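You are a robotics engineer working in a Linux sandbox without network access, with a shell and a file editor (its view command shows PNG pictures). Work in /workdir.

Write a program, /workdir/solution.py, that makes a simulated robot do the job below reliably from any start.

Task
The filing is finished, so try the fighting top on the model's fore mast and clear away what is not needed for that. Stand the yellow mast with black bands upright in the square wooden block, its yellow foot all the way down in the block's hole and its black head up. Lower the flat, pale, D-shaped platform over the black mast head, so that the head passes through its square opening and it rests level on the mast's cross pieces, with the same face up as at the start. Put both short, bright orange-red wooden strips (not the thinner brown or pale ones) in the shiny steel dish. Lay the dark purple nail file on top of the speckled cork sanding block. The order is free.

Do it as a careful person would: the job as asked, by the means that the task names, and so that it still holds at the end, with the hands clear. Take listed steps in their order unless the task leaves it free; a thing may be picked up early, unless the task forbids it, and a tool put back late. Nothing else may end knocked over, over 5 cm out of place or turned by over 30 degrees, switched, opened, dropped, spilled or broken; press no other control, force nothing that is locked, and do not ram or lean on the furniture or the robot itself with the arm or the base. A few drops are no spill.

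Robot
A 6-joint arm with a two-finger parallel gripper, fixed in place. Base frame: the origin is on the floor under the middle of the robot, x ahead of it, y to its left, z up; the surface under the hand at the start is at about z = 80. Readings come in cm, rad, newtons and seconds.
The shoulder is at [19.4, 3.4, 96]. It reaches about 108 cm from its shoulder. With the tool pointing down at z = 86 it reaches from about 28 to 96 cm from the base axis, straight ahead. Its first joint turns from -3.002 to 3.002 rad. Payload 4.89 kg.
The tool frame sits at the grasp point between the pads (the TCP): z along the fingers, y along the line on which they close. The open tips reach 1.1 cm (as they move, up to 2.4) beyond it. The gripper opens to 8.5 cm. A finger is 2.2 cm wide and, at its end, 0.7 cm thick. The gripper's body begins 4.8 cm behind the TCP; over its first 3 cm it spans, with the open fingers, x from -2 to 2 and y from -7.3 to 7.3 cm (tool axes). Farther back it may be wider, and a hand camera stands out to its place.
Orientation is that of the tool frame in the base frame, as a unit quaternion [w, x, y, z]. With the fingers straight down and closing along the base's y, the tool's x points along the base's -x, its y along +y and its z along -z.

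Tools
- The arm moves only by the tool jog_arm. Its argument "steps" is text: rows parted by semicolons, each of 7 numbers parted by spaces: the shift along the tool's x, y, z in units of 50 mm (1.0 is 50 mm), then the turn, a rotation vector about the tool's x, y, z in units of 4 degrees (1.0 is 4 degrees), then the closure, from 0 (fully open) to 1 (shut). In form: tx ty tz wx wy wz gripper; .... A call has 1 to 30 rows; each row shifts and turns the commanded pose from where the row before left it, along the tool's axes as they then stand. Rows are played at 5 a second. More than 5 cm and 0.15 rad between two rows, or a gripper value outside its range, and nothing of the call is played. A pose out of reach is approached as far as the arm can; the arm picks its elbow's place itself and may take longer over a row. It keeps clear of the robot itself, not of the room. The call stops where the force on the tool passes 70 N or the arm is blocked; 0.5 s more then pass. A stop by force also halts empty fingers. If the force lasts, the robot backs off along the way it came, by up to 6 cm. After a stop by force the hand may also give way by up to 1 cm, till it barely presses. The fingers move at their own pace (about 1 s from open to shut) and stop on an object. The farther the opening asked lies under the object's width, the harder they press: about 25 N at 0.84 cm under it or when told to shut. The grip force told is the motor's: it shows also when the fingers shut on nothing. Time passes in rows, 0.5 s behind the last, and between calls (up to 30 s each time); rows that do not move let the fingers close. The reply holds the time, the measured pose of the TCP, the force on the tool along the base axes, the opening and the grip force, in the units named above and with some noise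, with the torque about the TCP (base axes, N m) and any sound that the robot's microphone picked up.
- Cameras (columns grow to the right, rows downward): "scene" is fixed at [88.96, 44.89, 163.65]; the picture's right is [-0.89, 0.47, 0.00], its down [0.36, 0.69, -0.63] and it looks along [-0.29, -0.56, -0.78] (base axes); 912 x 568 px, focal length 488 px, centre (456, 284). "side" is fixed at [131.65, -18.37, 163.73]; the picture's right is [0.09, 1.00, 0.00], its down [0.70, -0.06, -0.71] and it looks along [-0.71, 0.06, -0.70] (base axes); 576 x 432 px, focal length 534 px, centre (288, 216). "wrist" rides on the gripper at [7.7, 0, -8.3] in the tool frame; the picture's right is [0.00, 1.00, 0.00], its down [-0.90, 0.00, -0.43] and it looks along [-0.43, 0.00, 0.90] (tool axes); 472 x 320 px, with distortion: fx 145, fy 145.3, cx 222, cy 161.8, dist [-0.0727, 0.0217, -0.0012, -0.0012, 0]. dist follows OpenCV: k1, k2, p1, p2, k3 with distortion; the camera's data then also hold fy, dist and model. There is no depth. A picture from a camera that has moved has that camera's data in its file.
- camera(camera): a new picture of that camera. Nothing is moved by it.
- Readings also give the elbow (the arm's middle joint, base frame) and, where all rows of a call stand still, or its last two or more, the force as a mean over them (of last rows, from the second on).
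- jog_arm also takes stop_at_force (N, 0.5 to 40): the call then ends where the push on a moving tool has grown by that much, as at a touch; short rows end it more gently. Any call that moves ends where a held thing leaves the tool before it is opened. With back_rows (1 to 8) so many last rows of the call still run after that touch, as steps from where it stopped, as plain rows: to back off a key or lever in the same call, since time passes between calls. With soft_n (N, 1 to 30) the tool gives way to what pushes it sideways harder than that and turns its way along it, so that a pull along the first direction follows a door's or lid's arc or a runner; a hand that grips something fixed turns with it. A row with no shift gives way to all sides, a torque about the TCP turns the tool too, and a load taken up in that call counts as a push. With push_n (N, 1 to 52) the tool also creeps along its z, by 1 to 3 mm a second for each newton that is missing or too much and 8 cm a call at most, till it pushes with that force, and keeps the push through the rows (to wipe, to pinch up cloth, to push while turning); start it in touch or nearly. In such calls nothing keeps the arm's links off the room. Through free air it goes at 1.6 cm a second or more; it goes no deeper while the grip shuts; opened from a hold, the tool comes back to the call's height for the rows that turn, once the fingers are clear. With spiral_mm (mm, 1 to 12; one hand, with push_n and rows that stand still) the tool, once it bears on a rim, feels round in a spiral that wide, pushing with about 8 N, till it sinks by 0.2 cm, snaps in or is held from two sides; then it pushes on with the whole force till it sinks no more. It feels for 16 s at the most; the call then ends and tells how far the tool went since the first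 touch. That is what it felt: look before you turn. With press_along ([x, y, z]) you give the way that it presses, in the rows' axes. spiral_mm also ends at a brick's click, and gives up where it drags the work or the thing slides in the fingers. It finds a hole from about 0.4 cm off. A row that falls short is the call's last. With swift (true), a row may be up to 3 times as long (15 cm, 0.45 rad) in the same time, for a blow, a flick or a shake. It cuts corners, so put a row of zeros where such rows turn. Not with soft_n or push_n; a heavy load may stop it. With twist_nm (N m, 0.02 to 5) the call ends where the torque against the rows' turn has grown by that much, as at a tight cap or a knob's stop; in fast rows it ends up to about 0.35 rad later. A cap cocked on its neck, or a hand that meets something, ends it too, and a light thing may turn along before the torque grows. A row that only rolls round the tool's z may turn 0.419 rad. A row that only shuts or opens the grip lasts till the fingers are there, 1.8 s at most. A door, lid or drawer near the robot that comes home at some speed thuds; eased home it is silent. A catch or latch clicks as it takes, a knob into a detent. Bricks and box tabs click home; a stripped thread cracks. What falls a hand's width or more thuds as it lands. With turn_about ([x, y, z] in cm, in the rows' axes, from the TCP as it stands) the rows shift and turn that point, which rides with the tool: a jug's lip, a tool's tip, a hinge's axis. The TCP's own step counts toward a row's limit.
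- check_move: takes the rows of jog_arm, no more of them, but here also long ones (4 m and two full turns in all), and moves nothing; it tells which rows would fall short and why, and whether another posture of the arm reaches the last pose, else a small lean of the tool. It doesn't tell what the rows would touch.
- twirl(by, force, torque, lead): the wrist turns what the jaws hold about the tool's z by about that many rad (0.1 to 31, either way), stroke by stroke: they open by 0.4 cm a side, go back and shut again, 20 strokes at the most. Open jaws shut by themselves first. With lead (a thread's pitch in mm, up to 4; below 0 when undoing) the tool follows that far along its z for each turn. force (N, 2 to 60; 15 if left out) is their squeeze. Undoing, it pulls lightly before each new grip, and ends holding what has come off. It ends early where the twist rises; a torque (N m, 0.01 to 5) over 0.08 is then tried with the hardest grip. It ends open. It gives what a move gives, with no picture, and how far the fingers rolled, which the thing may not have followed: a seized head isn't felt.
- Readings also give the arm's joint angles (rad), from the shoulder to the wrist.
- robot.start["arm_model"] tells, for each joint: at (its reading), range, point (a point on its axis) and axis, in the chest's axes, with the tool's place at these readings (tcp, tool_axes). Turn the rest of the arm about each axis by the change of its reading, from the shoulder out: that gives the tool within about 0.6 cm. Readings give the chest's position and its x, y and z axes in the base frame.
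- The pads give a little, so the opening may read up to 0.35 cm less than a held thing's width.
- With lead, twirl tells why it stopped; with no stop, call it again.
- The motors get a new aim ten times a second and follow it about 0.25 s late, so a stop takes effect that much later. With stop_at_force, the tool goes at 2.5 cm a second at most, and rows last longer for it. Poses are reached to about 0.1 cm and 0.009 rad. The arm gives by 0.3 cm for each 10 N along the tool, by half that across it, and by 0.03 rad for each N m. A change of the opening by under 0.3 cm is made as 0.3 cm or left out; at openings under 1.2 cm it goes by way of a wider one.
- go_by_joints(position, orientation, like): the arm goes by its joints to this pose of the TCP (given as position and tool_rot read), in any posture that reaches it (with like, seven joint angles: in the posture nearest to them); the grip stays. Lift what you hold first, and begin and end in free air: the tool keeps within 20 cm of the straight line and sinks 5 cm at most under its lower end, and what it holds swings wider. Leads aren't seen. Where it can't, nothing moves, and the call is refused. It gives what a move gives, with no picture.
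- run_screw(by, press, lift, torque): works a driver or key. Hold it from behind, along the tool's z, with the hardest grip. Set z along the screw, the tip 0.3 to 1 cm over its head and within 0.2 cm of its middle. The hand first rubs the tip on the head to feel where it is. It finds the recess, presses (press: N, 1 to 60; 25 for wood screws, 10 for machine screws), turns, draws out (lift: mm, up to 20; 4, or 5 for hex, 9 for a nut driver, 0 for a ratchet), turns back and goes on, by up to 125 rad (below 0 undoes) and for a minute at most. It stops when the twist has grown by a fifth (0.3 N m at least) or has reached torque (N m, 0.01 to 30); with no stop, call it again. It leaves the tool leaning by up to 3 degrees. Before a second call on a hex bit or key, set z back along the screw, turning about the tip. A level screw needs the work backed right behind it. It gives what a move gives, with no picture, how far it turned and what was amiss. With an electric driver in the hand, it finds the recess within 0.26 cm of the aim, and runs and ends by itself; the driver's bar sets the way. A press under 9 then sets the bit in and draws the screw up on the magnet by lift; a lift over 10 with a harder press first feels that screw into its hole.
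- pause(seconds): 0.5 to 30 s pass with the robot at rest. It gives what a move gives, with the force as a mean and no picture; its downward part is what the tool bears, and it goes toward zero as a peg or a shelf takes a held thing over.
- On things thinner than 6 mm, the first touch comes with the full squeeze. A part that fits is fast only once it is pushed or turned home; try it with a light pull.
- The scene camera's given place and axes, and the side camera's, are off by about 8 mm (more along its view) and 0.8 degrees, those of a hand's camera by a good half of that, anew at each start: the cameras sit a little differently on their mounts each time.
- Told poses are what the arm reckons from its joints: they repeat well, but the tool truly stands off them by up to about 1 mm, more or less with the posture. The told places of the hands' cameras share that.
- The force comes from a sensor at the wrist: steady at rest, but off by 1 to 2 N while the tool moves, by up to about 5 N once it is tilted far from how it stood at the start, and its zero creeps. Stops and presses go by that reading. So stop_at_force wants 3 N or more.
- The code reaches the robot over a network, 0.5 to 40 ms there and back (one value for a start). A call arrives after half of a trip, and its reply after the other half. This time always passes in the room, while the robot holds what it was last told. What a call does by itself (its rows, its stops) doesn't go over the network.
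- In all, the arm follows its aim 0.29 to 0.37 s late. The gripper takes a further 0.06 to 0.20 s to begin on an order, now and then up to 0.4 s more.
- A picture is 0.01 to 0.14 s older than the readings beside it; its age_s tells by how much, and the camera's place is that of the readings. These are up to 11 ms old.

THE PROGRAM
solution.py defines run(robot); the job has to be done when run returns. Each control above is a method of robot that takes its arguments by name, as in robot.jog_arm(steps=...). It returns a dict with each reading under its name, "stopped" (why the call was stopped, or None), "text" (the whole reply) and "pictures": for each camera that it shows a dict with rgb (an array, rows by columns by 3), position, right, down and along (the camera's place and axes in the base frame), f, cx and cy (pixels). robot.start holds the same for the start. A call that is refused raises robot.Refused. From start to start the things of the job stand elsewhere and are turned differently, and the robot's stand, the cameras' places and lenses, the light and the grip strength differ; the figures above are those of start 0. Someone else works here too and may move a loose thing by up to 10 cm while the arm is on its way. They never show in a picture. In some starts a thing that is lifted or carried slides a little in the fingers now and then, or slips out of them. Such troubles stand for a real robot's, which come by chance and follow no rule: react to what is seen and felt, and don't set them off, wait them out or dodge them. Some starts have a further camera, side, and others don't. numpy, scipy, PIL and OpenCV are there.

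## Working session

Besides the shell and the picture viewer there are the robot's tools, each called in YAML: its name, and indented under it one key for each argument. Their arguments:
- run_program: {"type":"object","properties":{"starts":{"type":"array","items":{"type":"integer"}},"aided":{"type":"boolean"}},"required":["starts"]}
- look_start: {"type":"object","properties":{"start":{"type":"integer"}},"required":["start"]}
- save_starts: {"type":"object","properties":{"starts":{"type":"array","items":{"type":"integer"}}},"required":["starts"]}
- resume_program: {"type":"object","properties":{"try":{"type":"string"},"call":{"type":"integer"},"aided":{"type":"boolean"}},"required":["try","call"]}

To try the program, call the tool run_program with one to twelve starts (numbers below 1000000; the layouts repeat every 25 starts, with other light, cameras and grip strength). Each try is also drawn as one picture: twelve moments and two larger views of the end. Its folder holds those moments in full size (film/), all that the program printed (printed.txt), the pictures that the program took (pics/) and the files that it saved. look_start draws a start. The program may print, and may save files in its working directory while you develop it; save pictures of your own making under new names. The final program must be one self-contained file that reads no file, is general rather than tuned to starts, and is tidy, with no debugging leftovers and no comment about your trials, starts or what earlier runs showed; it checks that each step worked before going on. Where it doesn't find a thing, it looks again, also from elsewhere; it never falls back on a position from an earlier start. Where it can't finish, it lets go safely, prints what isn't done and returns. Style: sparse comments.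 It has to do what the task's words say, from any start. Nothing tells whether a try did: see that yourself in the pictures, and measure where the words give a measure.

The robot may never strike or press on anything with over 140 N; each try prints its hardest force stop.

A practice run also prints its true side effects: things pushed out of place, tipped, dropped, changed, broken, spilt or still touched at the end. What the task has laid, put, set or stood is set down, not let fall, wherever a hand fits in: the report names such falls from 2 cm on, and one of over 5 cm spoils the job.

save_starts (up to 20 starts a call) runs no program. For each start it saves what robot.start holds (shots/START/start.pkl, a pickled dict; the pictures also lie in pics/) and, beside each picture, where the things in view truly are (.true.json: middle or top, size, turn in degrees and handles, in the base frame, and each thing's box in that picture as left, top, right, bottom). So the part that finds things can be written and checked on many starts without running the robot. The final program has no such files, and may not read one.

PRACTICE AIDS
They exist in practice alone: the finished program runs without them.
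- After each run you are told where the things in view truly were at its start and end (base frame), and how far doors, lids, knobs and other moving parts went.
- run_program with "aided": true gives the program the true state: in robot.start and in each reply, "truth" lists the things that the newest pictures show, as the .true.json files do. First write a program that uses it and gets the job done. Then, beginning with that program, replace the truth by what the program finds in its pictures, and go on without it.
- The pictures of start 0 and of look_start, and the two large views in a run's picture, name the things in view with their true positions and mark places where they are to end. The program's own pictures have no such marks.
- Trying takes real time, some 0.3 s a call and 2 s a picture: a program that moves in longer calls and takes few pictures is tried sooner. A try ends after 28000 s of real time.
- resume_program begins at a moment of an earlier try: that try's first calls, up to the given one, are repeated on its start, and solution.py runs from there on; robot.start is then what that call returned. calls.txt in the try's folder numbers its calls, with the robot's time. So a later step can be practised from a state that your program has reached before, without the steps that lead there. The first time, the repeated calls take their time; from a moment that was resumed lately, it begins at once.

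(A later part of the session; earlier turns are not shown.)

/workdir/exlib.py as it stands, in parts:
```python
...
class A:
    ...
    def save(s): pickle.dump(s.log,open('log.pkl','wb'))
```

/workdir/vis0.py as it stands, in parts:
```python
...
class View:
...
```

run_program:
  starts: [2,3,4,5,6]
  aided: true

```text
start 2: the program ran to its end; ended at 306 s after 225 calls; force stops 0; side effects: mast block tipped; mast block was pushed out of place; fighting top was dropped, not set down; picture: runs/008_start2/film.png
truly, at the start (base frame, cm): fore mast middle [61.7, -4.8, 81.8], turned 45.0 degrees; mast block socket top [42.4, -28.3, 80.8], turned -135.0 degrees; fighting top middle [76.2, -27.1, 80.5], turned -131.0 degrees; mast crosstrees top [55.0, -11.5, 82.6], turned 45.0 degrees; notched trestletree middle [80.8, -37.9, 80.5], turned -6.0 degrees; parts dish top [25.8, -48.9, 81.0], turned 42.0 degrees; notched trestletree middle [84.4, -41.1, 80.5], turned 28.0 degrees; nail file middle [80.0, -23.5, 80.5], turned -57.0 degrees; sanding block middle [82.7, 6.2, 81.5], turned 162.0 degrees; pin vice middle [78.6, -16.3, 81.0], turned -67.0 degrees; mast holding block middle [42.4, -28.3, 82.1], turned -135.0 degrees; walnut batten middle [69.2, -28.5, 80.4], turned -174.0 degrees; glue tube cap middle [81.8, -15.2, 81.0], turned 174.0 degrees; glue tube middle [81.6, -17.1, 80.7], turned 174.0 degrees; black bottle cap middle [82.3, -22.2, 80.7], turned -135.0 degrees; marker cap middle [87.1, -12.6, 80.7], turned 111.0 degrees
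truly, at the end (base frame, cm): fore mast middle [26.4, -11.5, 76.7], turned -137.0 degrees; mast block socket top [36.4, -22.3, 85.1], turned -135.0 degrees; fighting top middle [63.4, -31.0, 80.5], turned -132.0 degrees; mast crosstrees top [20.9, -5.4, 72.1], turned -137.0 degrees; notched trestletree middle [27.0, -48.6, 81.1], turned -79.0 degrees; parts dish top [25.8, -48.9, 81.0], turned 42.0 degrees; notched trestletree middle [24.6, -49.1, 81.1], turned -79.0 degrees; nail file middle [82.9, 6.1, 83.2], turned -18.0 degrees; sanding block middle [82.7, 6.2, 81.5], turned 162.0 degrees; walnut batten middle [69.2, -28.5, 80.4], turned -174.0 degrees; empty zip bag middle [69.1, -36.5, 80.4], its own corners [[72.1, -29.3, 80.4], [60.6, -36.3, 80.4], [65.4, -44.2, 80.4], [76.9, -37.2, 80.4]], 100% lying open; wood chip middle [75.2, -21.8, 80.4], turned 156.0 degrees; wood chip middle [76.7, -22.6, 80.4], turned -102.0 degrees; cutting mat middle [80.3, -37.8, 80.1], turned -135.0 degrees; black bottle cap middle [82.3, -22.2, 80.7], turned -135.0 degrees; pin vice middle [78.6, -16.3, 81.0], turned -67.0 degrees
truly, parts that move: drill switch turns from -12 (shut) to 12 (open) degrees: -12 at the start, -12 to -12 on the way, -12 at the end; drill quill slides from 0 (shut) to 30 (open) mm: -0 at the start, -0 to -0 on the way, -0 at the end; drill chuck turns from 0 (shut) to 360 (open) degrees: 0 at the start, 0 to 0 on the way, 0 at the end; drill feed lever turns from 0 (shut) to 60 (open) degrees: -0 at the start, -0 to -0 on the way, -0 at the end; serving bobbin slides from 0 (shut) to 130 (open) mm: 0 at the start, 0 to 0 on the way, 0 at the end
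2.5 [64.35, -30.2, 84.5] F [0.1, -0.2, -0.1] w 6.83 0.1  []
shot near top wrist
TRUTH fore mast [ 41.9 -27.1  95.7] -135.0 5 in tool [ 19.44 -11.62 -11.23] t 272.5
   jog 6 4.0 t 274.4 [64.39, -30.24, 82.67] F [0.4, -0.5, 0.1] w 6.83 0.1  []
   jog 9 3.0 t 276.7 [64.54, -30.39, 82.63] F [0.3, -0.2, -0.2] w 6.83 0.1 stopped in row 9: the force on the tool changed by as much as was aske []
touch at 80.98346153846154
   jog 2  t 277.8 [64.56, -30.4, 82.85] F [0.6, 0.0, -0.4] w 6.83 0.1  []
   jog 2  t 280.1 [64.56, -30.36, 83.02] F [1.8, 0.4, 4.1] w 0.0 20.2  []
GRIP top 0.0
   jog 1  t 282.3 [64.54, -30.36, 83.01] F [0.4, -0.8, 0.0] w 6.8 0.0  []
   jog 2  t 283.5 [64.54, -30.36, 85.85] F [0.5, -0.1, -0.6] w 6.8 0.0  []
TROUBLE grip
shot trouble wrist
TRUTH fighting top [ 63.4 -31.   80.5] -132.0 0 in tool [ 0.54 -1.24  5.34] t 283.5
shot trouble scene
   jog 1  t 284.8 [64.54, -30.36, 85.86] F [0.3, -0.4, -0.5] w 8.52 0.1  []
   jog 2  t 286.0 [64.43, -30.39, 88.84] F [0.5, -0.3, -0.7] w 8.52 0.0  []
   jog 1  t 286.9 [64.46, -30.37, 88.83] F [0.7, -0.4, -0.6] w 8.52 0.0  []
   jog 15  t 290.6 [42.28, -28.35, 114.63] F [0.6, -0.6, 0.0] w 8.52 0.1  []
shot look head wrist
TRUTH fore mast [ 42.4 -28.3  95.5] -135.0 0 in tool [ 0.1  -0.11 19.13] t 290.6
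   jog 5  t 292.4 [46.66, -32.41, 114.94] F [0.4, 0.1, -0.2] w 8.52 0.1  []
shot look head wrist
   jog 1  t 293.3 [46.65, -32.41, 114.95] F [0.4, 0.0, -0.3] w 8.52 0.0  []
   jog 11  t 296.2 [63.32, -31.14, 90.44] F [0.8, -0.3, -0.2] w 8.52 0.0  []
shot look top wrist
   jog 1  t 297.6 [63.31, -31.14, 90.45] F [0.6, -0.4, -0.1] w 6.8 0.1  []
   jog 6  t 299.5 [63.33, -31.17, 84.39] F [0.3, -0.1, -0.5] w 6.8 0.1  []
shot near top wrist
TRUTH fore mast [ 41.9 -27.1  95.7] -136.0 5 in tool [ 18.67 -11.4  -11.19] t 299.5
   jog 6 4.0 t 301.5 [63.38, -31.31, 82.7] F [0.2, -0.6, -0.2] w 6.8 0.0  []
   jog 9 3.0 t 304.0 [63.46, -31.46, 82.15] F [0.1, -0.1, 1.2] w 6.8 0.9 stopped in row 9: the arm was blocked; the commanded pose is now the m []
TROUBLE the arm was stopped: stopped in row 9: the arm was blocked; the commanded pose is now the measured one
shot trouble wrist
TRUTH fore mast [ 26.4 -11.5  76.7] -137.0 119 in tool [ 40.92 -10.01   5.17] t 304.0
TRUTH mast block socket [ 36.4 -22.3  85.1] -135.0 None in tool [ 26.2  -11.35  -3.11] t 304.0
shot trouble scene
   jog 1  t 305.3 [63.47, -31.47, 82.17] F [0.7, -0.2, -0.2] w 8.52 0.1  []
   jog 2  t 306.5 [63.45, -31.42, 85.21] F [0.6, -0.4, -0.6] w 8.52 0.1  []

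start 3: the program ran to its end; ended at 350 s after 275 calls; force stops 0; side effects: none; picture: runs/008_start3/film.png
truly, at the start (base frame, cm): fore mast middle [61.7, -11.9, 81.8], turned 45.0 degrees; mast block socket top [42.4, -35.4, 80.8], turned -135.0 degrees; fighting top middle [76.2, -34.2, 80.5], turned -131.0 degrees; mast crosstrees top [55.0, -18.6, 82.6], turned 45.0 degrees; notched trestletree middle [59.5, -57.4, 80.5], turned -141.0 degrees; parts dish top [18.6, -59.2, 81.0], turned -68.0 degrees; notched trestletree middle [72.0, -52.5, 80.5], turned -128.0 degrees; nail file middle [79.9, -30.6, 80.5], turned -57.0 degrees; sanding block middle [82.5, 11.8, 81.5], turned -160.0 degrees
truly, at the end (base frame, cm): fore mast middle [42.3, -35.4, 95.6], turned -135.0 degrees; mast block socket top [42.4, -35.4, 80.8], turned -135.0 degrees; fighting top middle [76.7, -33.6, 80.5], turned -134.0 degrees; mast crosstrees top [42.3, -35.3, 105.0], turned -135.0 degrees; notched trestletree middle [19.7, -59.0, 81.1], turned -89.0 degrees; parts dish top [18.6, -59.2, 81.0], turned -68.0 degrees; notched trestletree middle [17.3, -59.1, 81.1], turned -90.0 degrees; nail file middle [79.9, -30.6, 80.5], turned -57.0 degrees; sanding block middle [82.5, 11.8, 81.5], turned -160.0 degrees; black bottle cap middle [82.3, -29.3, 80.7], turned -135.0 degrees; walnut batten middle [69.2, -35.6, 80.4], turned -174.0 degrees; paper scrap middle [84.4, -28.1, 80.4], its own corners [[83.5, -25.4, 80.3], [80.4, -29.1, 80.3], [86.4, -31.6, 80.4], [87.3, -27.9, 80.6]], 100% lying open; glue tube middle [81.6, -24.2, 80.7], turned 174.0 degrees; pin vice middle [78.6, -23.4, 81.0], turned -67.0 degrees; crosstree middle [85.2, -41.5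, 80.4], turned -95.0 degrees; cutting mat middle [80.3, -44.9, 80.1], turned -135.0 degrees
truly, parts that move: drill switch turns from -12 (shut) to 12 (open) degrees: -12 at the start, -12 to -12 on the way, -12 at the end; drill quill slides from 0 (shut) to 30 (open) mm: -0 at the start, -0 to -0 on the way, -0 at the end; drill chuck turns from 0 (shut) to 360 (open) degrees: 0 at the start, 0 to 0 on the way, 0 at the end; drill feed lever turns from 0 (shut) to 60 (open) degrees: -0 at the start, -0 to -0 on the way, -0 at the end; serving crank turns from 0 (shut) to 360 (open) degrees: -0 at the start, -0 to -0 on the way, -0 at the end; serving lay shaft turns from 0 (shut) to 360 (open) degrees: -0 at the start, -0 to -0 on the way, -0 at the end
.6] w 8.52 0.1  []
shot look head wrist
   jog 1  t 306.3 [46.57, -39.72, 114.93] F [-0.2, 0.1, 0.6] w 8.52 0.1  []
   jog 13  t 309.5 [76.62, -33.98, 90.38] F [0.0, 0.5, 0.8] w 8.52 0.1  []
shot look top wrist
   jog 1  t 310.6 [76.61, -33.97, 90.38] F [0.1, 0.5, 0.9] w 6.81 0.0  []
   jog 6  t 312.4 [76.61, -33.98, 84.37] F [0.4, 0.2, 1.1] w 6.81 0.1  []
shot near top wrist
   jog 6 4.0 t 314.3 [76.61, -33.96, 82.4] F [0.2, 0.0, 2.5] w 6.81 0.0  []
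   jog 9 3.0 t 315.7 [76.61, -33.95, 82.38] F [0.0, -0.1, 2.4] w 6.81 0.7 stopped in row 4: the force on the tool changed by as much as was aske []
touch at 80.72807692307691
   jog 2  t 316.7 [76.6, -33.96, 82.71] F [0.2, 0.0, 0.7] w 6.81 0.1  []
   jog 2  t 319.0 [76.53, -33.94, 82.8] F [-0.9, 0.6, 4.7] w 0.0 18.3  []
GRIP top 0.0
   jog 1  t 320.6 [76.62, -33.95, 82.7] F [0.4, 0.2, 0.6] w 6.81 0.1  []
   jog 2  t 321.6 [76.63, -33.98, 85.69] F [0.3, -0.2, 0.6] w 6.81 0.0  []
TROUBLE grip
shot trouble wrist
shot trouble scene
   jog 1  t 322.9 [76.63, -33.99, 85.69] F [0.4, 0.1, 0.8] w 8.52 0.0  []
   jog 2  t 324.0 [76.59, -33.97, 88.69] F [0.4, 0.1, 0.6] w 8.52 0.0  []
   jog 1  t 324.8 [76.6, -33.97, 88.69] F [0.3, 0.2, 0.3] w 8.52 0.0  []
   jog 22  t 329.9 [42.33, -35.42, 114.93] F [0.5, 0.2, 0.8] w 8.52 0.1  []
shot look head wrist
   jog 5  t 331.6 [46.59, -39.67, 114.94] F [0.0, 0.1, 0.8] w 8.52 0.1  []
shot look head wrist
   jog 1  t 332.4 [46.58, -39.67, 114.94] F [-0.2, 0.5, 0.9] w 8.52 0.0  []
   jog 13  t 335.7 [76.62, -33.78, 90.37] F [0.0, 0.4, 0.5] w 8.52 0.0  []
shot look top wrist
   jog 1  t 337.0 [76.62, -33.78, 90.38] F [-0.1, 0.3, 0.7] w 6.81 0.1  []
   jog 6  t 338.8 [76.64, -33.82, 84.39] F [0.1, 0.4, 1.0] w 6.81 0.1  []
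shot near top wrist
   jog 6 4.0 t 340.7 [76.6, -33.8, 82.42] F [-0.1, 0.3, 1.2] w 6.81 0.1  []
   jog 9 3.0 t 341.8 [76.6, -33.81, 82.41] F [0.2, -0.2, 1.9] w 6.81 0.2 stopped in row 3: the force on the tool changed by as much as was aske []
touch at 80.75807692307691
   jog 2  t 342.9 [76.6, -33.83, 82.69] F [0.1, -0.1, 0.9] w 6.81 0.1  []
   jog 2  t 345.1 [76.62, -33.86, 82.81] F [0.1, -0.1, 4.2] w 0.0 17.8  []
GRIP top 0.0
   jog 1  t 346.7 [76.62, -33.8, 82.72] F [0.4, 0.5, 0.8] w 6.81 0.0  []
   jog 2  t 347.8 [76.63, -33.77, 85.72] F [0.0, 0.3, 0.5] w 6.81 0.1  []
TROUBLE grip
shot trouble wrist
shot trouble scene
   jog 1  t 349.1 [76.63, -33.77, 85.72] F [0.3, 0.3, 0.7] w 8.49 0.1  []
   jog 2  t 350.1 [76.6, -33.75, 88.73] F [0.2, 0.4, 0.5] w 8.49 0.0  []

start 4: the program ran to its end; ended at 348 s after 270 calls; force stops 0; side effects: none; picture: runs/008_start4/film.png
truly, at the start (base frame, cm): fore mast middle [58.1, -1.3, 81.8], turned 45.0 degrees; mast block socket top [38.9, -24.7, 80.8], turned -135.0 degrees; fighting top middle [72.7, -23.5, 80.5], turned -131.0 degrees; mast crosstrees top [51.4, -7.9, 82.6], turned 45.0 degrees; notched trestletree middle [57.5, -53.2, 80.5], turned 83.0 degrees; parts dish top [23.6, -25.9, 81.0], turned -47.0 degrees; notched trestletree middle [79.8, -36.5, 80.5], turned 101.0 degrees; nail file middle [76.4, -20.0, 80.5], turned -57.0 degrees; sanding block middle [83.0, 10.5, 81.5], turned 47.0 degrees; mast holding block middle [38.9, -24.7, 82.1], turned -135.0 degrees; steel parts dish middle [23.6, -25.9, 81.5], turned -47.0 degrees; walnut batten middle [65.7, -25.0, 80.4], turned -174.0 degrees; empty zip bag middle [65.5, -32.9, 80.4], its own corners [[69.3, -26.0, 80.4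], [57.1, -31.8, 80.4], [61.1, -40.1, 80.4], [73.2, -34.4, 80.4]], 100% lying open; pin vice middle [75.1, -12.7, 81.0], turned -67.0 degrees
truly, at the end (base frame, cm): fore mast middle [38.9, -24.6, 95.6], turned -135.0 degrees; fighting top middle [73.1, -23.0, 80.5], turned -130.0 degrees; notched trestletree middle [24.5, -25.6, 81.1], turned 113.0 degrees; parts dish top [23.6, -25.9, 81.0], turned -47.0 degrees; notched trestletree middle [22.3, -26.5, 81.1], turned 113.0 degrees; nail file middle [76.4, -20.0, 80.5], turned -57.0 degrees; sanding block middle [83.0, 10.5, 81.5], turned 47.0 degrees; wood chip middle [71.7, -18.3, 80.4], turned 156.0 degrees; walnut batten middle [65.7, -25.0, 80.4], turned -174.0 degrees; black bottle cap middle [78.8, -18.6, 80.7], turned -135.0 degrees; paper scrap middle [80.9, -17.4, 80.4], its own corners [[79.9, -14.8, 80.3], [76.9, -18.5, 80.3], [82.9, -20.9, 80.4], [83.7, -17.3, 80.6]], 100% lying open; glue tube middle [78.1, -13.6, 80.7], turned 174.0 degrees; pin vice middle [75.1, -12.7, 81.0], turned -67.0 degrees; crosstree middle [81.7, -30.9, 80.4], turned -95.0 degrees; cutting mat middle [76.7, -34.3, 80.1], turned -135.0 degrees; narrow lime strip middle [84.1, -18.3, 80.4], turned 106.0 degrees
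truly, parts that move: drill switch turns from -12 (shut) to 12 (open) degrees: -12 at the start, -12 to -12 on the way, -12 at the end; drill quill slides from 0 (shut) to 30 (open) mm: -0 at the start, -0 to -0 on the way, -0 at the end; drill chuck turns from 0 (shut) to 360 (open) degrees: 0 at the start, 0 to 0 on the way, 0 at the end; drill feed lever turns from 0 (shut) to 60 (open) degrees: -0 at the start, -0 to -0 on the way, -0 at the end
29.01, 114.95] F [0.7, -0.5, -0.1] w 8.46 0.1  []
shot look head wrist
   jog 1  t 303.7 [42.97, -28.99, 114.96] F [0.7, -0.4, -0.2] w 8.46 0.1  []
   jog 13  t 307.0 [72.8, -23.06, 90.4] F [0.3, -0.7, -0.1] w 8.46 0.0  []
shot look top wrist
   jog 1  t 308.3 [72.79, -23.07, 90.39] F [0.0, -0.8, -0.1] w 6.79 0.1  []
   jog 6  t 310.2 [72.77, -23.08, 84.35] F [0.0, -1.2, 0.3] w 6.79 0.1  []
shot near top wrist
   jog 6 4.0 t 312.1 [72.81, -23.08, 82.37] F [0.0, 0.1, -0.5] w 6.79 0.0  []
   jog 9 3.0 t 313.5 [72.8, -23.07, 82.27] F [0.2, -0.2, 0.5] w 6.79 0.1 stopped in row 4: the force on the tool changed by as much as was aske []
touch at 80.6126923076923
   jog 2  t 314.6 [72.79, -23.07, 82.58] F [0.1, -0.1, -0.6] w 6.79 0.1  []
   jog 2  t 316.6 [72.75, -23.03, 82.67] F [0.3, -1.8, 1.2] w 0.0 21.2  []
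GRIP top 0.0
   jog 1  t 318.3 [72.71, -23.04, 82.58] F [0.3, -0.9, -1.0] w 6.83 0.1  []
   jog 2  t 319.4 [72.71, -23.05, 85.59] F [0.2, -0.9, -1.0] w 6.83 0.1  []
TROUBLE grip
shot trouble wrist
shot trouble scene
   jog 1  t 320.7 [72.71, -23.05, 85.59] F [0.0, -0.8, -1.2] w 8.5 0.1  []
   jog 2  t 321.8 [72.74, -23.05, 88.6] F [0.8, -1.4, -1.6] w 8.5 0.1  []
   jog 1  t 322.7 [72.74, -23.06, 88.58] F [0.4, -1.3, -1.6] w 8.5 0.0  []
   jog 23  t 328.0 [38.66, -24.75, 115.02] F [-0.1, -0.5, -0.6] w 8.5 0.0  []
shot look head wrist
   jog 5  t 329.7 [42.9, -28.97, 114.99] F [-0.2, -0.6, -0.2] w 8.5 0.1  []
shot look head wrist
   jog 1  t 330.6 [42.89, -28.96, 114.99] F [-0.5, -0.6, -0.5] w 8.5 0.0  []
   jog 13  t 333.9 [72.63, -23.04, 90.42] F [-0.6, -0.9, -0.4] w 8.5 0.1  []
shot look top wrist
   jog 1  t 335.2 [72.63, -23.04, 90.42] F [-0.5, -0.8, -0.4] w 6.83 0.1  []
   jog 6  t 337.1 [72.63, -23.04, 84.42] F [1.2, -1.3, -0.3] w 6.83 0.0  []
shot near top wrist
   jog 6 4.0 t 339.0 [72.65, -23.05, 82.33] F [0.5, -1.2, 0.1] w 6.83 0.0  []
   jog 9 3.0 t 340.6 [72.64, -23.04, 82.23] F [0.0, -1.1, 0.5] w 6.83 0.1 stopped in row 5: the force on the tool changed by as much as was aske []
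touch at 80.58346153846155
   jog 2  t 341.6 [72.66, -23.05, 82.56] F [0.1, -0.9, -0.4] w 6.83 0.1  []
   jog 2  t 344.4 [72.57, -23.04, 82.66] F [0.5, -1.5, 0.4] w 0.0 17.3 stopped in row 2: the held thing left the tool; the commanded pose is  []
TROUBLE it slipped out of the fingers
shot trouble wrist
shot trouble scene
   jog 1  t 346.5 [72.57, -23.01, 82.62] F [0.3, -0.5, -0.6] w 8.5 0.0  []
   jog 2  t 347.6 [72.59, -23.02, 85.68] F [-0.3, -0.6, -1.1] w 8.5 0.0  []

start 5: the program ran to its end; ended at 392 s after 314 calls; force stops 0; side effects: none; picture: runs/008_start5/film.png
truly, at the start (base frame, cm): fore mast middle [68.7, -4.8, 81.8], turned 45.0 degrees; mast block socket top [49.5, -28.3, 80.8], turned -135.0 degrees; fighting top middle [83.3, -27.1, 80.5], turned -131.0 degrees; mast crosstrees top [62.1, -11.5, 82.6], turned 45.0 degrees; notched trestletree middle [71.9, -52.2, 80.5], turned -84.0 degrees; parts dish top [27.6, -35.6, 81.0], turned 56.0 degrees; notched trestletree middle [71.1, -26.7, 80.5], turned 82.0 degrees; nail file middle [87.0, -23.5, 80.5], turned -57.0 degrees; sanding block middle [80.7, 20.0, 81.5], turned -139.0 degrees
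truly, at the end (base frame, cm): fore mast middle [49.4, -28.3, 95.6], turned -135.0 degrees; mast block socket top [49.5, -28.3, 80.8], turned -135.0 degrees; fighting top middle [83.7, -26.6, 80.5], turned -137.0 degrees; mast crosstrees top [49.3, -28.4, 105.0], turned -135.0 degrees; notched trestletree middle [26.3, -36.1, 81.1], turned -70.0 degrees; parts dish top [27.6, -35.6, 81.0], turned 56.0 degrees; notched trestletree middle [28.7, -35.2, 81.1], turned 110.0 degrees; nail file middle [87.3, -23.5, 80.5], turned -53.0 degrees; sanding block middle [80.7, 20.0, 81.5], turned -139.0 degrees; black bottle cap middle [89.4, -22.2, 80.7], turned -136.0 degrees; paper scrap middle [91.6, -21.0, 80.4], its own corners [[90.7, -18.4, 80.3], [87.5, -21.9, 80.3], [93.5, -24.5, 80.4], [94.4, -20.9, 80.6]], 100% lying open; walnut batten middle [76.3, -28.5, 80.4], turned -174.0 degrees; glue tube middle [88.7, -17.1, 80.7], turned 174.0 degrees; pin vice middle [85.7, -16.3, 81.0], turned -67.0 degrees; narrow lime strip middle [94.7, -21.8, 80.4], turned 106.0 degrees; glue tube cap middle [88.9, -15.2, 81.0], turned 174.0 degrees
truly, parts that move: drill switch turns from -12 (shut) to 12 (open) degrees: -12 at the start, -12 to -12 on the way, -12 at the end; drill quill slides from 0 (shut) to 30 (open) mm: -0 at the start, -0 to -0 on the way, -0 at the end; drill chuck turns from 0 (shut) to 360 (open) degrees: 0 at the start, 0 to 0 on the way, 0 at the end
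 [84.44, -25.98, 90.41] F [-0.3, 0.1, -0.5] w 8.51 0.0  []
shot look top wrist
   jog 1  t 352.9 [84.43, -25.98, 90.41] F [-0.3, 0.4, 0.3] w 6.84 0.1  []
   jog 6  t 354.7 [84.42, -25.98, 84.36] F [-0.1, 0.6, 0.5] w 6.84 0.0  []
shot near top wrist
   jog 6 4.0 t 356.6 [84.42, -25.98, 82.33] F [-0.3, -0.1, 0.1] w 6.84 0.1  []
   jog 9 3.0 t 358.1 [84.43, -26.01, 82.24] F [-0.5, -0.3, 1.0] w 6.84 0.6 stopped in row 5: the force on the tool changed by as much as was aske []
touch at 80.59615384615384
   jog 2  t 359.2 [84.42, -25.99, 82.53] F [-0.3, 0.6, -0.2] w 6.84 0.0  []
   jog 2  t 361.3 [84.38, -25.94, 82.62] F [-0.4, 0.2, 1.9] w 0.0 30.3 stopped in row 2: the held thing left the tool; the commanded pose is  []
TROUBLE it slipped out of the fingers
shot trouble wrist
shot trouble scene
   jog 1  t 363.4 [84.37, -25.94, 82.61] F [-0.6, 0.5, -0.1] w 8.51 0.2  []
   jog 2  t 364.4 [84.37, -25.96, 85.62] F [0.0, 0.7, -0.2] w 8.51 0.0  []
   jog 1  t 365.3 [84.37, -25.96, 85.59] F [0.0, 0.6, 0.0] w 8.51 0.1  []
   jog 23  t 370.6 [49.48, -28.4, 115.01] F [-0.4, 0.1, 0.4] w 8.51 0.0  []
shot look head wrist
TRUTH fighting top [ 84.7 -25.7  80.6] -137.0 4 in tool [-22.85  26.77  34.54] t 370.6
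   jog 5  t 372.2 [53.8, -32.65, 114.94] F [-0.3, 0.6, 0.2] w 8.51 0.1  []
shot look head wrist
   jog 1  t 373.1 [53.79, -32.64, 114.95] F [-0.2, 0.5, 0.3] w 8.51 0.1  []
   jog 14  t 376.6 [84.75, -25.74, 90.59] F [-0.7, 0.0, -0.1] w 8.51 0.1  []
shot look top wrist
   jog 1  t 377.8 [84.75, -25.74, 90.58] F [-0.8, -0.2, -0.2] w 6.84 0.1  []
   jog 6  t 379.7 [84.74, -25.71, 84.45] F [-0.6, 0.3, 0.3] w 6.84 0.0  []
shot near top wrist
   jog 6 4.0 t 381.5 [84.77, -25.72, 82.46] F [-0.1, 0.1, 0.2] w 6.84 0.0  []
   jog 9 3.0 t 383.2 [84.75, -25.72, 82.23] F [0.1, 0.6, 0.6] w 6.84 0.4 stopped in row 6: the force on the tool changed by as much as was aske []
touch at 80.58615384615385
   jog 2  t 384.2 [84.74, -25.72, 82.56] F [0.3, 0.0, -0.1] w 6.84 0.1  []
   jog 2  t 386.4 [84.8, -25.59, 82.94] F [1.5, 3.0, 6.6] w 0.0 28.1  []
GRIP top 0.0
   jog 1  t 388.7 [84.76, -25.6, 82.87] F [-0.3, 0.5, 0.0] w 6.84 0.1  []
   jog 2  t 389.7 [84.72, -25.69, 85.55] F [-0.4, 0.2, -0.7] w 6.84 0.0  []
TROUBLE grip
shot trouble wrist
TRUTH fighting top [ 83.7 -26.6  80.5] -137.0 0 in tool [ 0.02 -1.37  5.05] t 389.7
shot trouble scene
   jog 1  t 391.1 [84.72, -25.69, 85.54] F [-0.1, 0.1, -0.2] w 8.51 0.1  []
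   jog 2  t 392.1 [84.72, -25.69, 88.56] F [0.2, 0.1, -0.7] w 8.51 0.1  []

start 6: the program crashed; ended at 161 s after 120 calls; force stops 0; side effects: none; picture: runs/008_start6/film.png
truly, at the start (base frame, cm): fore mast middle [58.1, -1.3, 81.8], turned 45.0 degrees; mast block socket top [38.9, -24.7, 80.8], turned -135.0 degrees; fighting top middle [72.7, -23.5, 80.5], turned -131.0 degrees; mast crosstrees top [51.4, -7.9, 82.6], turned 45.0 degrees; notched trestletree middle [76.6, -40.1, 80.5], turned 144.0 degrees; parts dish top [20.7, -43.8, 81.0], turned 161.0 degrees; notched trestletree middle [89.7, -32.2, 80.5], turned -61.0 degrees; nail file middle [76.4, -20.0, 80.5], turned -57.0 degrees; sanding block middle [76.2, 15.8, 81.5], turned 71.0 degrees; mast holding block middle [38.9, -24.7, 82.1], turned -135.0 degrees; steel parts dish middle [20.7, -43.8, 81.5], turned 161.0 degrees; cotton rag middle [34.8, -55.7, 80.1], its own corners [[33.3, -46.5, 80.1], [33.2, -46.7, 80.3], [43.6, -57.5, 80.2], [43.7, -57.3, 80.1]], 52% lying open; drill switch middle [44.8, -66.5, 97.7], turned to -12.0 degrees (shut -12.0, open 12.0); empty zip bag middle [65.5, -32.9, 80.4], its own corners [[69.3, -26.0, 80.4], [57.1, -31.8, 80.4], [61.1, -40.1, 80.4], [73.2, -34.4, 80.4]], 100% lying open; walnut batten middle [65.7, -25.0, 80.4], turned -174.0 degrees; drill quill middle [46.0, -70.0, 95.1], slid to -0.0 (shut 0.0, open 3.0)
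truly, at the end (base frame, cm): 
truly, parts that move: drill switch turns from -12 (shut) to 12 (open) degrees: -12 at the start, -12 to -12 on the way, -12 at the end; drill quill slides from 0 (shut) to 30 (open) mm: -0 at the start, -0 to -0 on the way, -0 at the end; drill chuck turns from 0 (shut) to 360 (open) degrees: 0 at the start, 0 to 0 on the way, 0 at the end; drill feed lever turns from 0 (shut) to 60 (open) degrees: -0 at the start, -0 to -0 on the way, -0 at the end; serving lay shaft turns from 0 (shut) to 360 (open) degrees: -0 at the start, -0 to -0 on the way, -0 at the end
82.78] F [0.1, 0.6, 0.4] w 2.79 0.1  []
   jog 2  t 135.1 [78.04, -7.67, 82.78] F [-0.2, 0.7, 0.3] w 1.89 45.0  []
GRIP file 1.89
shot held file wrist
   jog 2  t 136.2 [78.07, -7.65, 85.74] F [0.0, 0.7, 0.1] w 1.89 45.0  []
shot lifted file wrist
TRUTH nail file [75.1 -7.2 83.7] -8.0 176 in tool [2.99 0.04 2.05] t 136.2
   jog 17  t 140.3 [76.19, 15.88, 92.44] F [-0.3, 0.0, 0.3] w 1.89 43.8  []
shot held cork wrist
TRUTH nail file [75.2 13.1 90.4] 71.0 176 in tool [2.95 0.04 2.04] t 140.3
   jog 1  t 141.2 [76.2, 15.86, 92.45] F [-0.4, 0.2, 0.2] w 1.89 44.5  []
shot held cork wrist
   jog 3  t 142.5 [77.18, 18.61, 86.94] F [0.0, 0.1, 0.4] w 1.89 44.8  []
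   jog 4 4.0 t 143.9 [77.22, 18.61, 85.83] F [-0.2, 0.3, 0.6] w 1.89 45.1  []
   jog 9 3.0 t 145.7 [77.16, 18.61, 85.51] F [0.0, 0.2, 0.6] w 1.89 44.2 stopped in row 6: the force on the tool changed by as much as was aske []
cork touch 83.11
   jog 1  t 146.8 [77.16, 18.62, 85.53] F [-0.5, 0.2, 0.3] w 2.85 0.0  []
   jog 2  t 147.8 [77.17, 18.61, 87.55] F [-0.3, 0.5, -0.2] w 2.85 0.1  []
   jog 1  t 149.5 [77.17, 18.61, 87.54] F [-0.2, 0.7, 0.0] w 8.52 0.1  []
   jog 3  t 150.8 [76.18, 15.8, 92.5] F [-0.4, 0.6, 0.0] w 8.52 0.1  []
shot after cork wrist
   jog 20  t 155.5 [38.92, -24.83, 94.22] F [-0.3, 0.7, 0.3] w 8.52 0.0  []
shot look block wrist
ROOM 4.593464829809223
   jog 1  t 156.3 [38.94, -24.82, 94.22] F [-0.4, 0.7, 0.4] w 8.52 0.1  []
   jog 11  t 159.2 [58.08, -1.31, 94.8] F [-0.5, 0.1, 0.5] w 8.52 0.1  []
shot look mast wrist
   jog 1  t 160.1 [58.09, -1.3, 94.8] F [-0.4, 0.4, 0.4] w 8.52 0.1  []
   jog 1  t 161.0 [58.08, -1.3, 94.8] F [-0.6, 0.2, 0.3] w 8.52 0.2  []
shot look mast wrist
Traceback (most recent call last):
  File "solution.py", line 315, in run
    try: job(robot)
         ~~~^^^^^^^
  File "solution.py", line 420, in job
    if not retry(mast): return
           ~~~~~^^^^^^
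  File "solution.py", line 358, in retry
    try: return f()
                ~^^
  File "solution.py", line 392, in mast
    cr=[t for t in robot.log[-1][2]['truth'] if t['name']=='mast crosstrees'][0]['top']; ya=bearing(m['p']-cr); ya=m['a'] if abs(wrap(ya-m['a']))<0.02 else ya
       ~~~~~~~~~~~~~~~~~~~~~~~~~~~~~~~~~~~~~~~~~~~~~~~~~~~~~~~~~~~~~~~~~~~~~~^^^
IndexError: list index out of range
```

```bash
cd /workdir && for s in 2 3 4 5 6; do echo == $s; grep -E "^(PROBE|GRIP|TROUBLE|touch|ROOM|park|DEPTH|NOT|MAST|cork|dish)" runs/008_start$s/printed.txt | cut -c1-60 | tr '\n' ';' | sed 's/  */ /g' | cut -c1-1500; echo; done; python3 - <<'E'
import pickle,numpy as np,cv2
from vis0 import *
ims=[]
for s in (2,3,5,6):
    L=pickle.load(open(f'runs/008_start{s}/log.pkl','rb'))
    i=[k for k,l in enumerate(L) if l[0]=='look file'][0]
    v=View(L[i][2]['pictures']['wrist']); t=[t for t in L[i][2]['truth'] if t['name']=='nail file'][0]
    ims.append(cv2.resize(v.rgb[60:240,140:320],None,fx=2.6,fy=2.6,interpolation=cv2.INTER_CUBIC))
    i=[k for k,l in enumerate(L) if l[0]=='near file'][0]
    ims.append(cv2.resize(L[i][2]['pictures']['wrist']['rgb'][60:240,140:320],None,fx=2.6,fy=2.6,interpolation=cv2.INTER_CUBIC))
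Image.fromarray(np.vstack([np.hstack(ims[0::2]),np.hstack(ims[1::2])])).save('v/a.png')
E
```

```text
== 2
touch at 80.32876923076924;GRIP strip 0.48;dish touch 81.0;touch at 80.36876923076923;GRIP strip 0.48;dish touch 81.02000000000001;touch at 80.34100000000001;GRIP file 1.89;cork touch 83.08999999999999;ROOM 3.7474662331013118;GRIP mast 1.09;MAST [ 0.01129815 0.01298503 -0.01773323] 0 -135.0;MAST [ 0.02288318 0.08365762 -0.02951622] 0 -135.0;PROBE [0. 0.] [-0.022 0.01 ] True;PROBE [ 0.05 -0.02] [ 0.048 -0.004] True;PROBE [-0.02 -0.07] [-0.079 -0.075] True;PROBE [ 0.02 -0.08] [ 0.04 -0.096] True;PROBE [0. 0.08] [-0.051 0.01 ] False;DEPTH 3.4200000000000017;touch at 80.38538461538462;GRIP top 5.64;TROUBLE it slipped out of the fingers;touch at 80.34346153846154;GRIP top 5.64;TROUBLE it slipped out of the fingers;touch at 80.98346153846154;GRIP top 0.0;TROUBLE grip;TROUBLE the arm was stopped: stopped in row 9: the arm was b;

== 3
touch at 80.44084615384615;GRIP strip 0.48;dish touch 81.08;touch at 80.46807692307692;GRIP strip 0.48;dish touch 81.09;touch at 80.749;GRIP file 0.0;TROUBLE grip;touch at 80.755;GRIP file 0.0;TROUBLE grip;touch at 80.756;GRIP file 0.0;TROUBLE grip;touch at 80.729;GRIP file 0.0;TROUBLE grip;ROOM 4.521790082585003;GRIP mast 1.08;MAST [-0.02435534 -0.10340969 -0.07132287] 0 -135.0;MAST [-0.03539067 -0.10419857 -0.0594952 ] 0 -135.0;PROBE [0. 0.] [-0.048 -0.012] True;PROBE [0.04 0. ] [0.066 0.002] True;PROBE [0. 0.06] [-0.026 0.136] True;PROBE [0. 0.05] [-0.019 0.044] True;PROBE [ 0.01 -0.07] [ 0.051 -0.041] True;PROBE [-0.03 -0.08] [-0.048 -0.111] True;PROBE [0.06 0.08] [0.108 0.087] True;PROBE [-0.1 0.04] [-0.118 0.03 ] False;DEPTH 3.3999999999999915;touch at 80.68615384615384;GRIP top 0.0;TROUBLE grip;touch at 80.74615384615385;GRIP top 0.0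;TROUBLE grip;touch at 80.72807692307691;GRIP top 0.0;TROUBLE grip;touch at 80.75807692307691;GRIP top 0.0;TROUBLE grip;

== 4
touch at 80.29876923076924;GRIP strip 0.0;TROUBLE grip;touch at 80.3096923076923;GRIP strip 0.47;dish touch 80.97;touch at 80.3096923076923;GRIP strip 0.47;dish touch 80.98;touch at 80.597;GRIP file 0.0;TROUBLE grip;touch at 80.585;GRIP file 0.0;TROUBLE grip;touch at 80.59100000000001;GRIP file 0.0;TROUBLE grip;touch at 80.60499999999999;GRIP file 0.0;TROUBLE grip;ROOM 4.624403447854277;GRIP mast 1.09;MAST [ 0.04324958 0.05684848 -0.06701815] 0 -135.0;MAST [ 0.03324958 0.04684848 -0.07701815] 0 -135.0;PROBE [0. 0.] [-0.028 0.018] False;DEPTH 3.4000000000000057;touch at 80.55346153846155;GRIP top 0.0;TROUBLE grip;touch at 80.61346153846155;GRIP top 0.0;TROUBLE grip;touch at 80.6126923076923;GRIP top 0.0;TROUBLE grip;touch at 80.58346153846155;TROUBLE it slipped out of the fingers;

== 5
touch at 80.29061538461538;GRIP strip 0.48;dish touch 80.96000000000001;touch at 80.24969230769231;GRIP strip 0.48;dish touch 80.96000000000001;touch at 80.568;GRIP file 0.0;TROUBLE grip;touch at 80.56400000000001;GRIP file 0.0;TROUBLE grip;touch at 80.539;GRIP file 0.0;TROUBLE grip;touch at 80.54400000000001;GRIP file 0.0;TROUBLE grip;ROOM 1.2633494695959175;touch at 80.50615384615385;GRIP top 0.0;TROUBLE grip;touch at 80.53615384615385;GRIP top 0.0;TROUBLE grip;touch at 80.56538461538462;TROUBLE it slipped out of the fingers;touch at 80.58538461538461;GRIP top 0.0;TROUBLE grip;GRIP mast 1.08;MAST [ 0.10004833 0.05960092 -0.02708229] 1 -135.0;MAST [ 0.09004833 0.05960092 -0.03708229] 0 -135.0;PROBE [0. 0.] [-0.03 -0.044] False;DEPTH 3.4099999999999966;touch at 80.56538461538462;GRIP top 0.0;TROUBLE grip;touch at 80.59538461538462;GRIP top 0.0;TROUBLE grip;touch at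 80.59615384615384;TROUBLE it slipped out of the fingers;touch at 80.58615384615385;GRIP top 0.0;TROUBLE grip;

== 6
touch at 80.31807692307692;GRIP strip 0.48;dish touch 80.99000000000001;touch at 80.32946153846154;GRIP strip 0.48;dish touch 81.02000000000001;touch at 80.309;GRIP file 1.92;TROUBLE it slipped out of the fingers;touch at 80.339;GRIP file 1.89;cork touch 83.11;ROOM 4.593464829809223;
```

View /workdir/v/a.png

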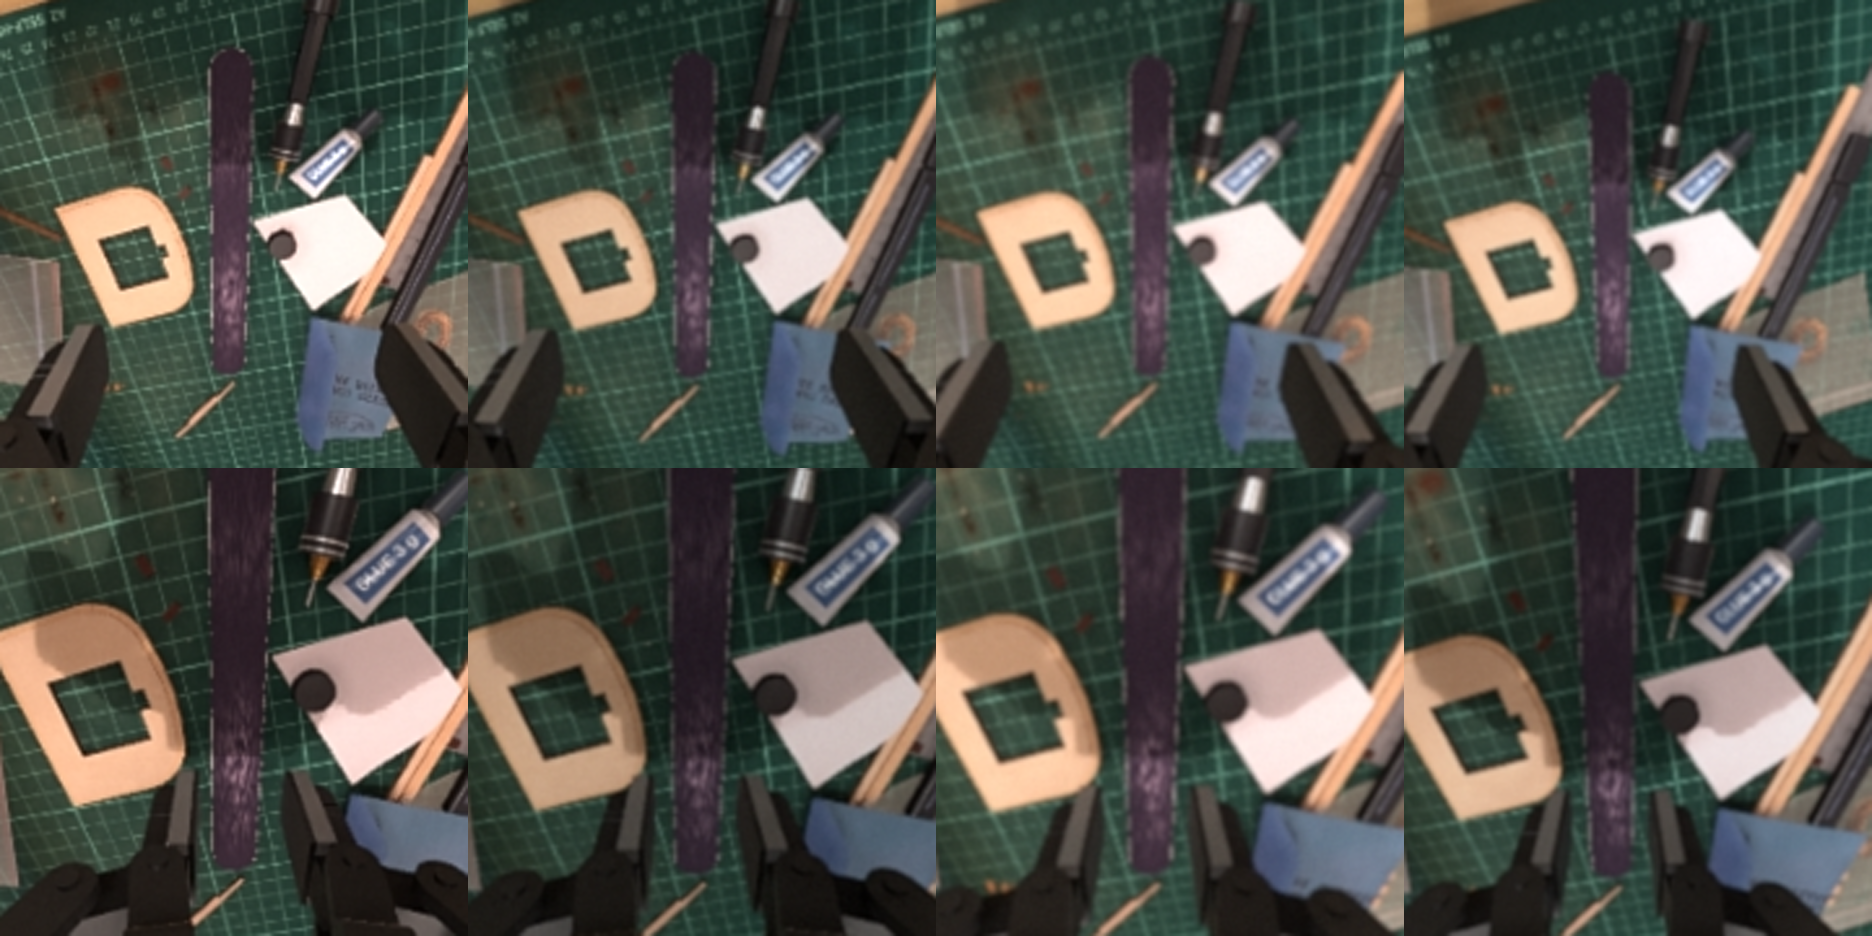

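```bash
cd /workdir && grep -B7 -A6 "TROUBLE it slipped" runs/008_start2/printed.txt | cut -c1-190 | head -60; echo; grep -B7 -A6 "TROUBLE it slipped" runs/008_start6/printed.txt | cut -c1-190; grep -h "^TRUTH" runs/008_start[2-6]/printed.txt | grep -v "notched\|fore mast" | cut -c1-120
```

```text
   jog 9 3.0 t 221.9 [76.28, -27.01, 82.04] F [0.2, -0.3, 0.3] w 6.8 0.1 stopped in row 7: the force on the tool changed by as much as was aske []
touch at 80.38538461538462
   jog 2  t 223.0 [76.27, -27.01, 82.34] F [0.0, -0.9, -0.1] w 6.8 0.1  []
   jog 2  t 224.6 [76.27, -27.01, 82.36] F [0.2, -0.8, 0.1] w 5.64 28.8  []
GRIP top 5.64
shot held top wrist
   jog 2  t 225.6 [76.26, -27.0, 85.39] F [0.1, -0.2, 0.0] w 3.88 0.6 stopped in row 2: the held thing left the tool; the commanded pose is  []
TROUBLE it slipped out of the fingers
shot trouble wrist
shot trouble scene
   jog 1  t 228.0 [76.26, -27.0, 85.38] F [0.5, -0.3, -0.2] w 8.52 0.1  []
   jog 2  t 229.1 [76.25, -27.02, 88.41] F [0.4, -0.4, -0.4] w 8.52 0.0  []
   jog 1  t 230.0 [76.26, -27.02, 88.39] F [0.2, -0.3, -0.4] w 8.52 0.0  []
   jog 23  t 235.4 [42.35, -28.28, 115.0] F [0.3, -0.8, -0.1] w 8.52 0.1  []
--
   jog 2  t 252.2 [76.05, -27.09, 82.32] F [0.4, -0.9, 0.1] w 5.64 29.0  []
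GRIP top 5.64
shot held top wrist
   jog 2  t 253.3 [76.1, -27.12, 85.31] F [1.0, -0.1, -0.4] w 5.64 29.8  []
shot lifted top wrist
TRUTH fighting top [ 76.2 -27.2  83.5] -131.0 0 in tool [-0.13  0.    1.81] t 253.3
   jog 16  t 255.8 [59.98, -30.03, 104.32] F [0.0, -0.1, -0.4] w 0.03 1.3 stopped in row 10: the held thing left the tool; the commanded pose is ['heard: thud']
TROUBLE it slipped out of the fingers
shot trouble wrist
TRUTH fighting top [ 64.3 -30.2  80.6] -129.0 1 in tool [-3.19  2.76 23.74] t 255.8
shot trouble scene
   jog 1  t 258.0 [60.01, -30.04, 104.32] F [0.1, -0.6, -0.7] w 8.52 0.0  []
   jog 2  t 259.1 [60.02, -30.02, 107.38] F [0.3, -0.4, -0.4] w 8.52 0.0  []
   jog 1  t 260.0 [60.02, -30.03, 107.37] F [0.4, -0.5, -0.3] w 8.52 0.1  []

   jog 2  t 116.4 [78.14, -22.59, 82.78] F [-0.2, 0.2, 0.6] w 1.92 45.1  []
GRIP file 1.92
shot held file wrist
   jog 2  t 117.5 [78.11, -22.57, 85.78] F [0.5, 0.5, 0.3] w 1.92 44.2  []
shot lifted file wrist
TRUTH nail file [ 76.4 -19.9  83.5] -57.0 0 in tool [ 3.18 -0.01  2.27] t 117.5
   jog 24  t 120.2 [77.4, -7.46, 90.92] F [-0.1, 0.1, 0.1] w 0.0 35.5 stopped in row 11: the held thing left the tool; the commanded pose is []
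TROUBLE it slipped out of the fingers
shot trouble wrist
TRUTH nail file [75.1 -7.2 80.7] -8.0 176 in tool [ 2.36  0.03 10.21] t 120.2
shot trouble scene
   jog 1  t 122.4 [77.4, -7.46, 90.92] F [-0.1, 0.0, 0.4] w 8.49 0.1  []
   jog 2  t 123.4 [77.39, -7.46, 93.97] F [-0.3, 0.6, 0.2] w 8.49 0.1  []
   jog 1  t 124.3 [77.4, -7.46, 93.95] F [-0.1, 0.4, 0.0] w 8.49 0.0  []
TRUTH nail file [ 80.  -23.5  83.5] -57.0 0 in tool [ 3.09 -0.03  2.3 ] t 118.1
TRUTH nail file [79.9  7.1 90.2] -18.0 0 in tool [ 3.1 -0.   2.3] t 121.6
TRUTH nail file [82.9  6.1 83.2] -18.0 0 in tool [-0.07 -0.01  9.28] t 134.1
TRUTH fighting top [ 76.2 -27.2  83.5] -131.0 0 in tool [-0.13  0.    1.81] t 253.3
TRUTH fighting top [ 64.3 -30.2  80.6] -129.0 1 in tool [-3.19  2.76 23.74] t 255.8
TRUTH fighting top [ 63.4 -31.   80.5] -132.0 0 in tool [ 0.54 -1.24  5.34] t 283.5
TRUTH mast block socket [ 36.4 -22.3  85.1] -135.0 None in tool [ 26.2  -11.35  -3.11] t 304.0
TRUTH fighting top [ 76.6 -33.8  80.5] -133.0 0 in tool [-0.01  0.46  5.23] t 295.7
TRUTH fighting top [ 83.8 -26.5  80.5] -134.0 0 in tool [ 0.07  0.33 10.02] t 225.2
TRUTH fighting top [ 84.2 -26.1  80.5] -135.0 0 in tool [0.09 0.28 5.06] t 310.9
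TRUTH fighting top [ 84.7 -25.7  80.6] -137.0 4 in tool [-22.85  26.77  34.54] t 370.6
TRUTH fighting top [ 83.7 -26.6  80.5] -137.0 0 in tool [ 0.02 -1.37  5.05] t 389.7
TRUTH nail file [ 76.4 -19.9  83.5] -57.0 0 in tool [ 3.18 -0.01  2.27] t 117.5
TRUTH nail file [75.1 -7.2 80.7] -8.0 176 in tool [ 2.36  0.03 10.21] t 120.2
TRUTH nail file [75.1 -7.2 83.7] -8.0 176 in tool [2.99 0.04 2.05] t 136.2
TRUTH nail file [75.2 13.1 90.4] 71.0 176 in tool [2.95 0.04 2.04] t 140.3
```

```bash
cd /workdir && python3 - <<'E'
import pickle
for s in (2,6):
    L=pickle.load(open(f'runs/008_start{s}/log.pkl','rb'))
    print([(i,l[0][:11]+l[1][0]) for i,l in enumerate(L) if i>25])
    print(L[-1][3]['text'][:900])
E
grep -h "sound\|thud" runs/008_start2/printed.txt | head -5; tail -5 runs/008_start2/calls.txt | cut -c1-200
```

```text
[(26, 'look filew'), (27, 'near filew'), (28, 'held filew'), (29, 'lifted filew'), (30, 'held corkw'), (31, 'held corkw'), (32, 'after corkw'), (33, 'look blockw'), (34, 'look mastw'), (35, 'look mastw'), (36, 'pre mastw'), (37, 'at mastw'), (38, 'held mastw'), (39, 'up mastw'), (40, 'up mastw'), (41, 'up masts'), (42, 'touch mastw'), (43, 'hover mastw'), (44, 'in mastw'), (45, 'bottom mastw'), (46, 'free mastw'), (47, 'free masts'), (48, 'look headw'), (49, 'look headw'), (50, 'look topw'), (51, 'near topw'), (52, 'held topw'), (53, 'troublew'), (54, 'troubles'), (55, 'look headw'), (56, 'look headw'), (57, 'look topw'), (58, 'near topw'), (59, 'held topw'), (60, 'lifted topw'), (61, 'troublew'), (62, 'troubles'), (63, 'look headw'), (64, 'look headw'), (65, 'look topw'), (66, 'near topw'), (67, 'troublew'), (68, 'troubles'), (69, 'look headw'), (70, 'look headw'), (71, 'look topw'), (72, 'near topw'), (73, 'troublew'), (74, 'troubles')]
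time_s: 304.0
position: [63.46, -31.46, 82.15]
tool_rot: [0.003, 0.359, 0.933, -0.003]
contact_force: [0.1, -0.1, 1.2]
ft_torque: [0.08, 0.07, 0.04]
grip_width: 6.8
grasp_force: 0.9
joint angles: [-0.705, 0.592, 0.0, 1.67, 2.271, 1.574, 0.03]
elbow: [24.5, -14.9, 131.29]
joints allow a turn about the tool's z of: [2.967, -2.967]
the forearm leant on something, up to 56 N
chest position: [0.0, -0.0, 96.01]
chest axes: [[1.0, 0.0, 0.0], [0.0, 1.0, 0.0], [0.0, 0.0, 1.0]]
hardest press of base, trunk or arm so far: 64 N
stops so far: 1
stopped in row 9: the arm was blocked; the commanded pose is now the measured one
[(26, 'look filew'), (27, 'near filew'), (28, 'held filew'), (29, 'lifted filew'), (30, 'troublew'), (31, 'troubles'), (32, 'look filew'), (33, 'near filew'), (34, 'held filew'), (35, 'lifted filew'), (36, 'held corkw'), (37, 'held corkw'), (38, 'after corkw'), (39, 'look blockw'), (40, 'look mastw'), (41, 'look mastw')]
time_s: 161.0
position: [58.08, -1.3, 94.8]
tool_rot: [0.0, 0.382, 0.924, 0.001]
contact_force: [-0.6, 0.2, 0.3]
mean force: [-0.5, 0.23, 0.3]
ft_torque: [-0.03, -0.09, 0.01]
grip_width: 8.52
grasp_force: 0.2
joint angles: [-0.286, 0.143, 0.0, 1.936, 2.079, 1.569, 0.497]
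elbow: [12.0, -0.99, 138.07]
joints allow a turn about the tool's z of: [2.443, -3.491]
chest position: [-0.02, -0.01, 96.01]
chest axes: [[1.0, 0.0, 0.0], [0.0, 1.0, 0.0], [0.0, 0.0, 1.0]]
   jog 16  t 255.8 [59.98, -30.03, 104.32] F [0.0, -0.1, -0.4] w 0.03 1.3 stopped in row 10: the held thing left the tool; the commanded pose is ['heard: thud']
221 304.0 s jog_arm
222 304.0 s camera
223 304.0 s camera
224 305.3 s jog_arm
225 306.5 s jog_arm
```

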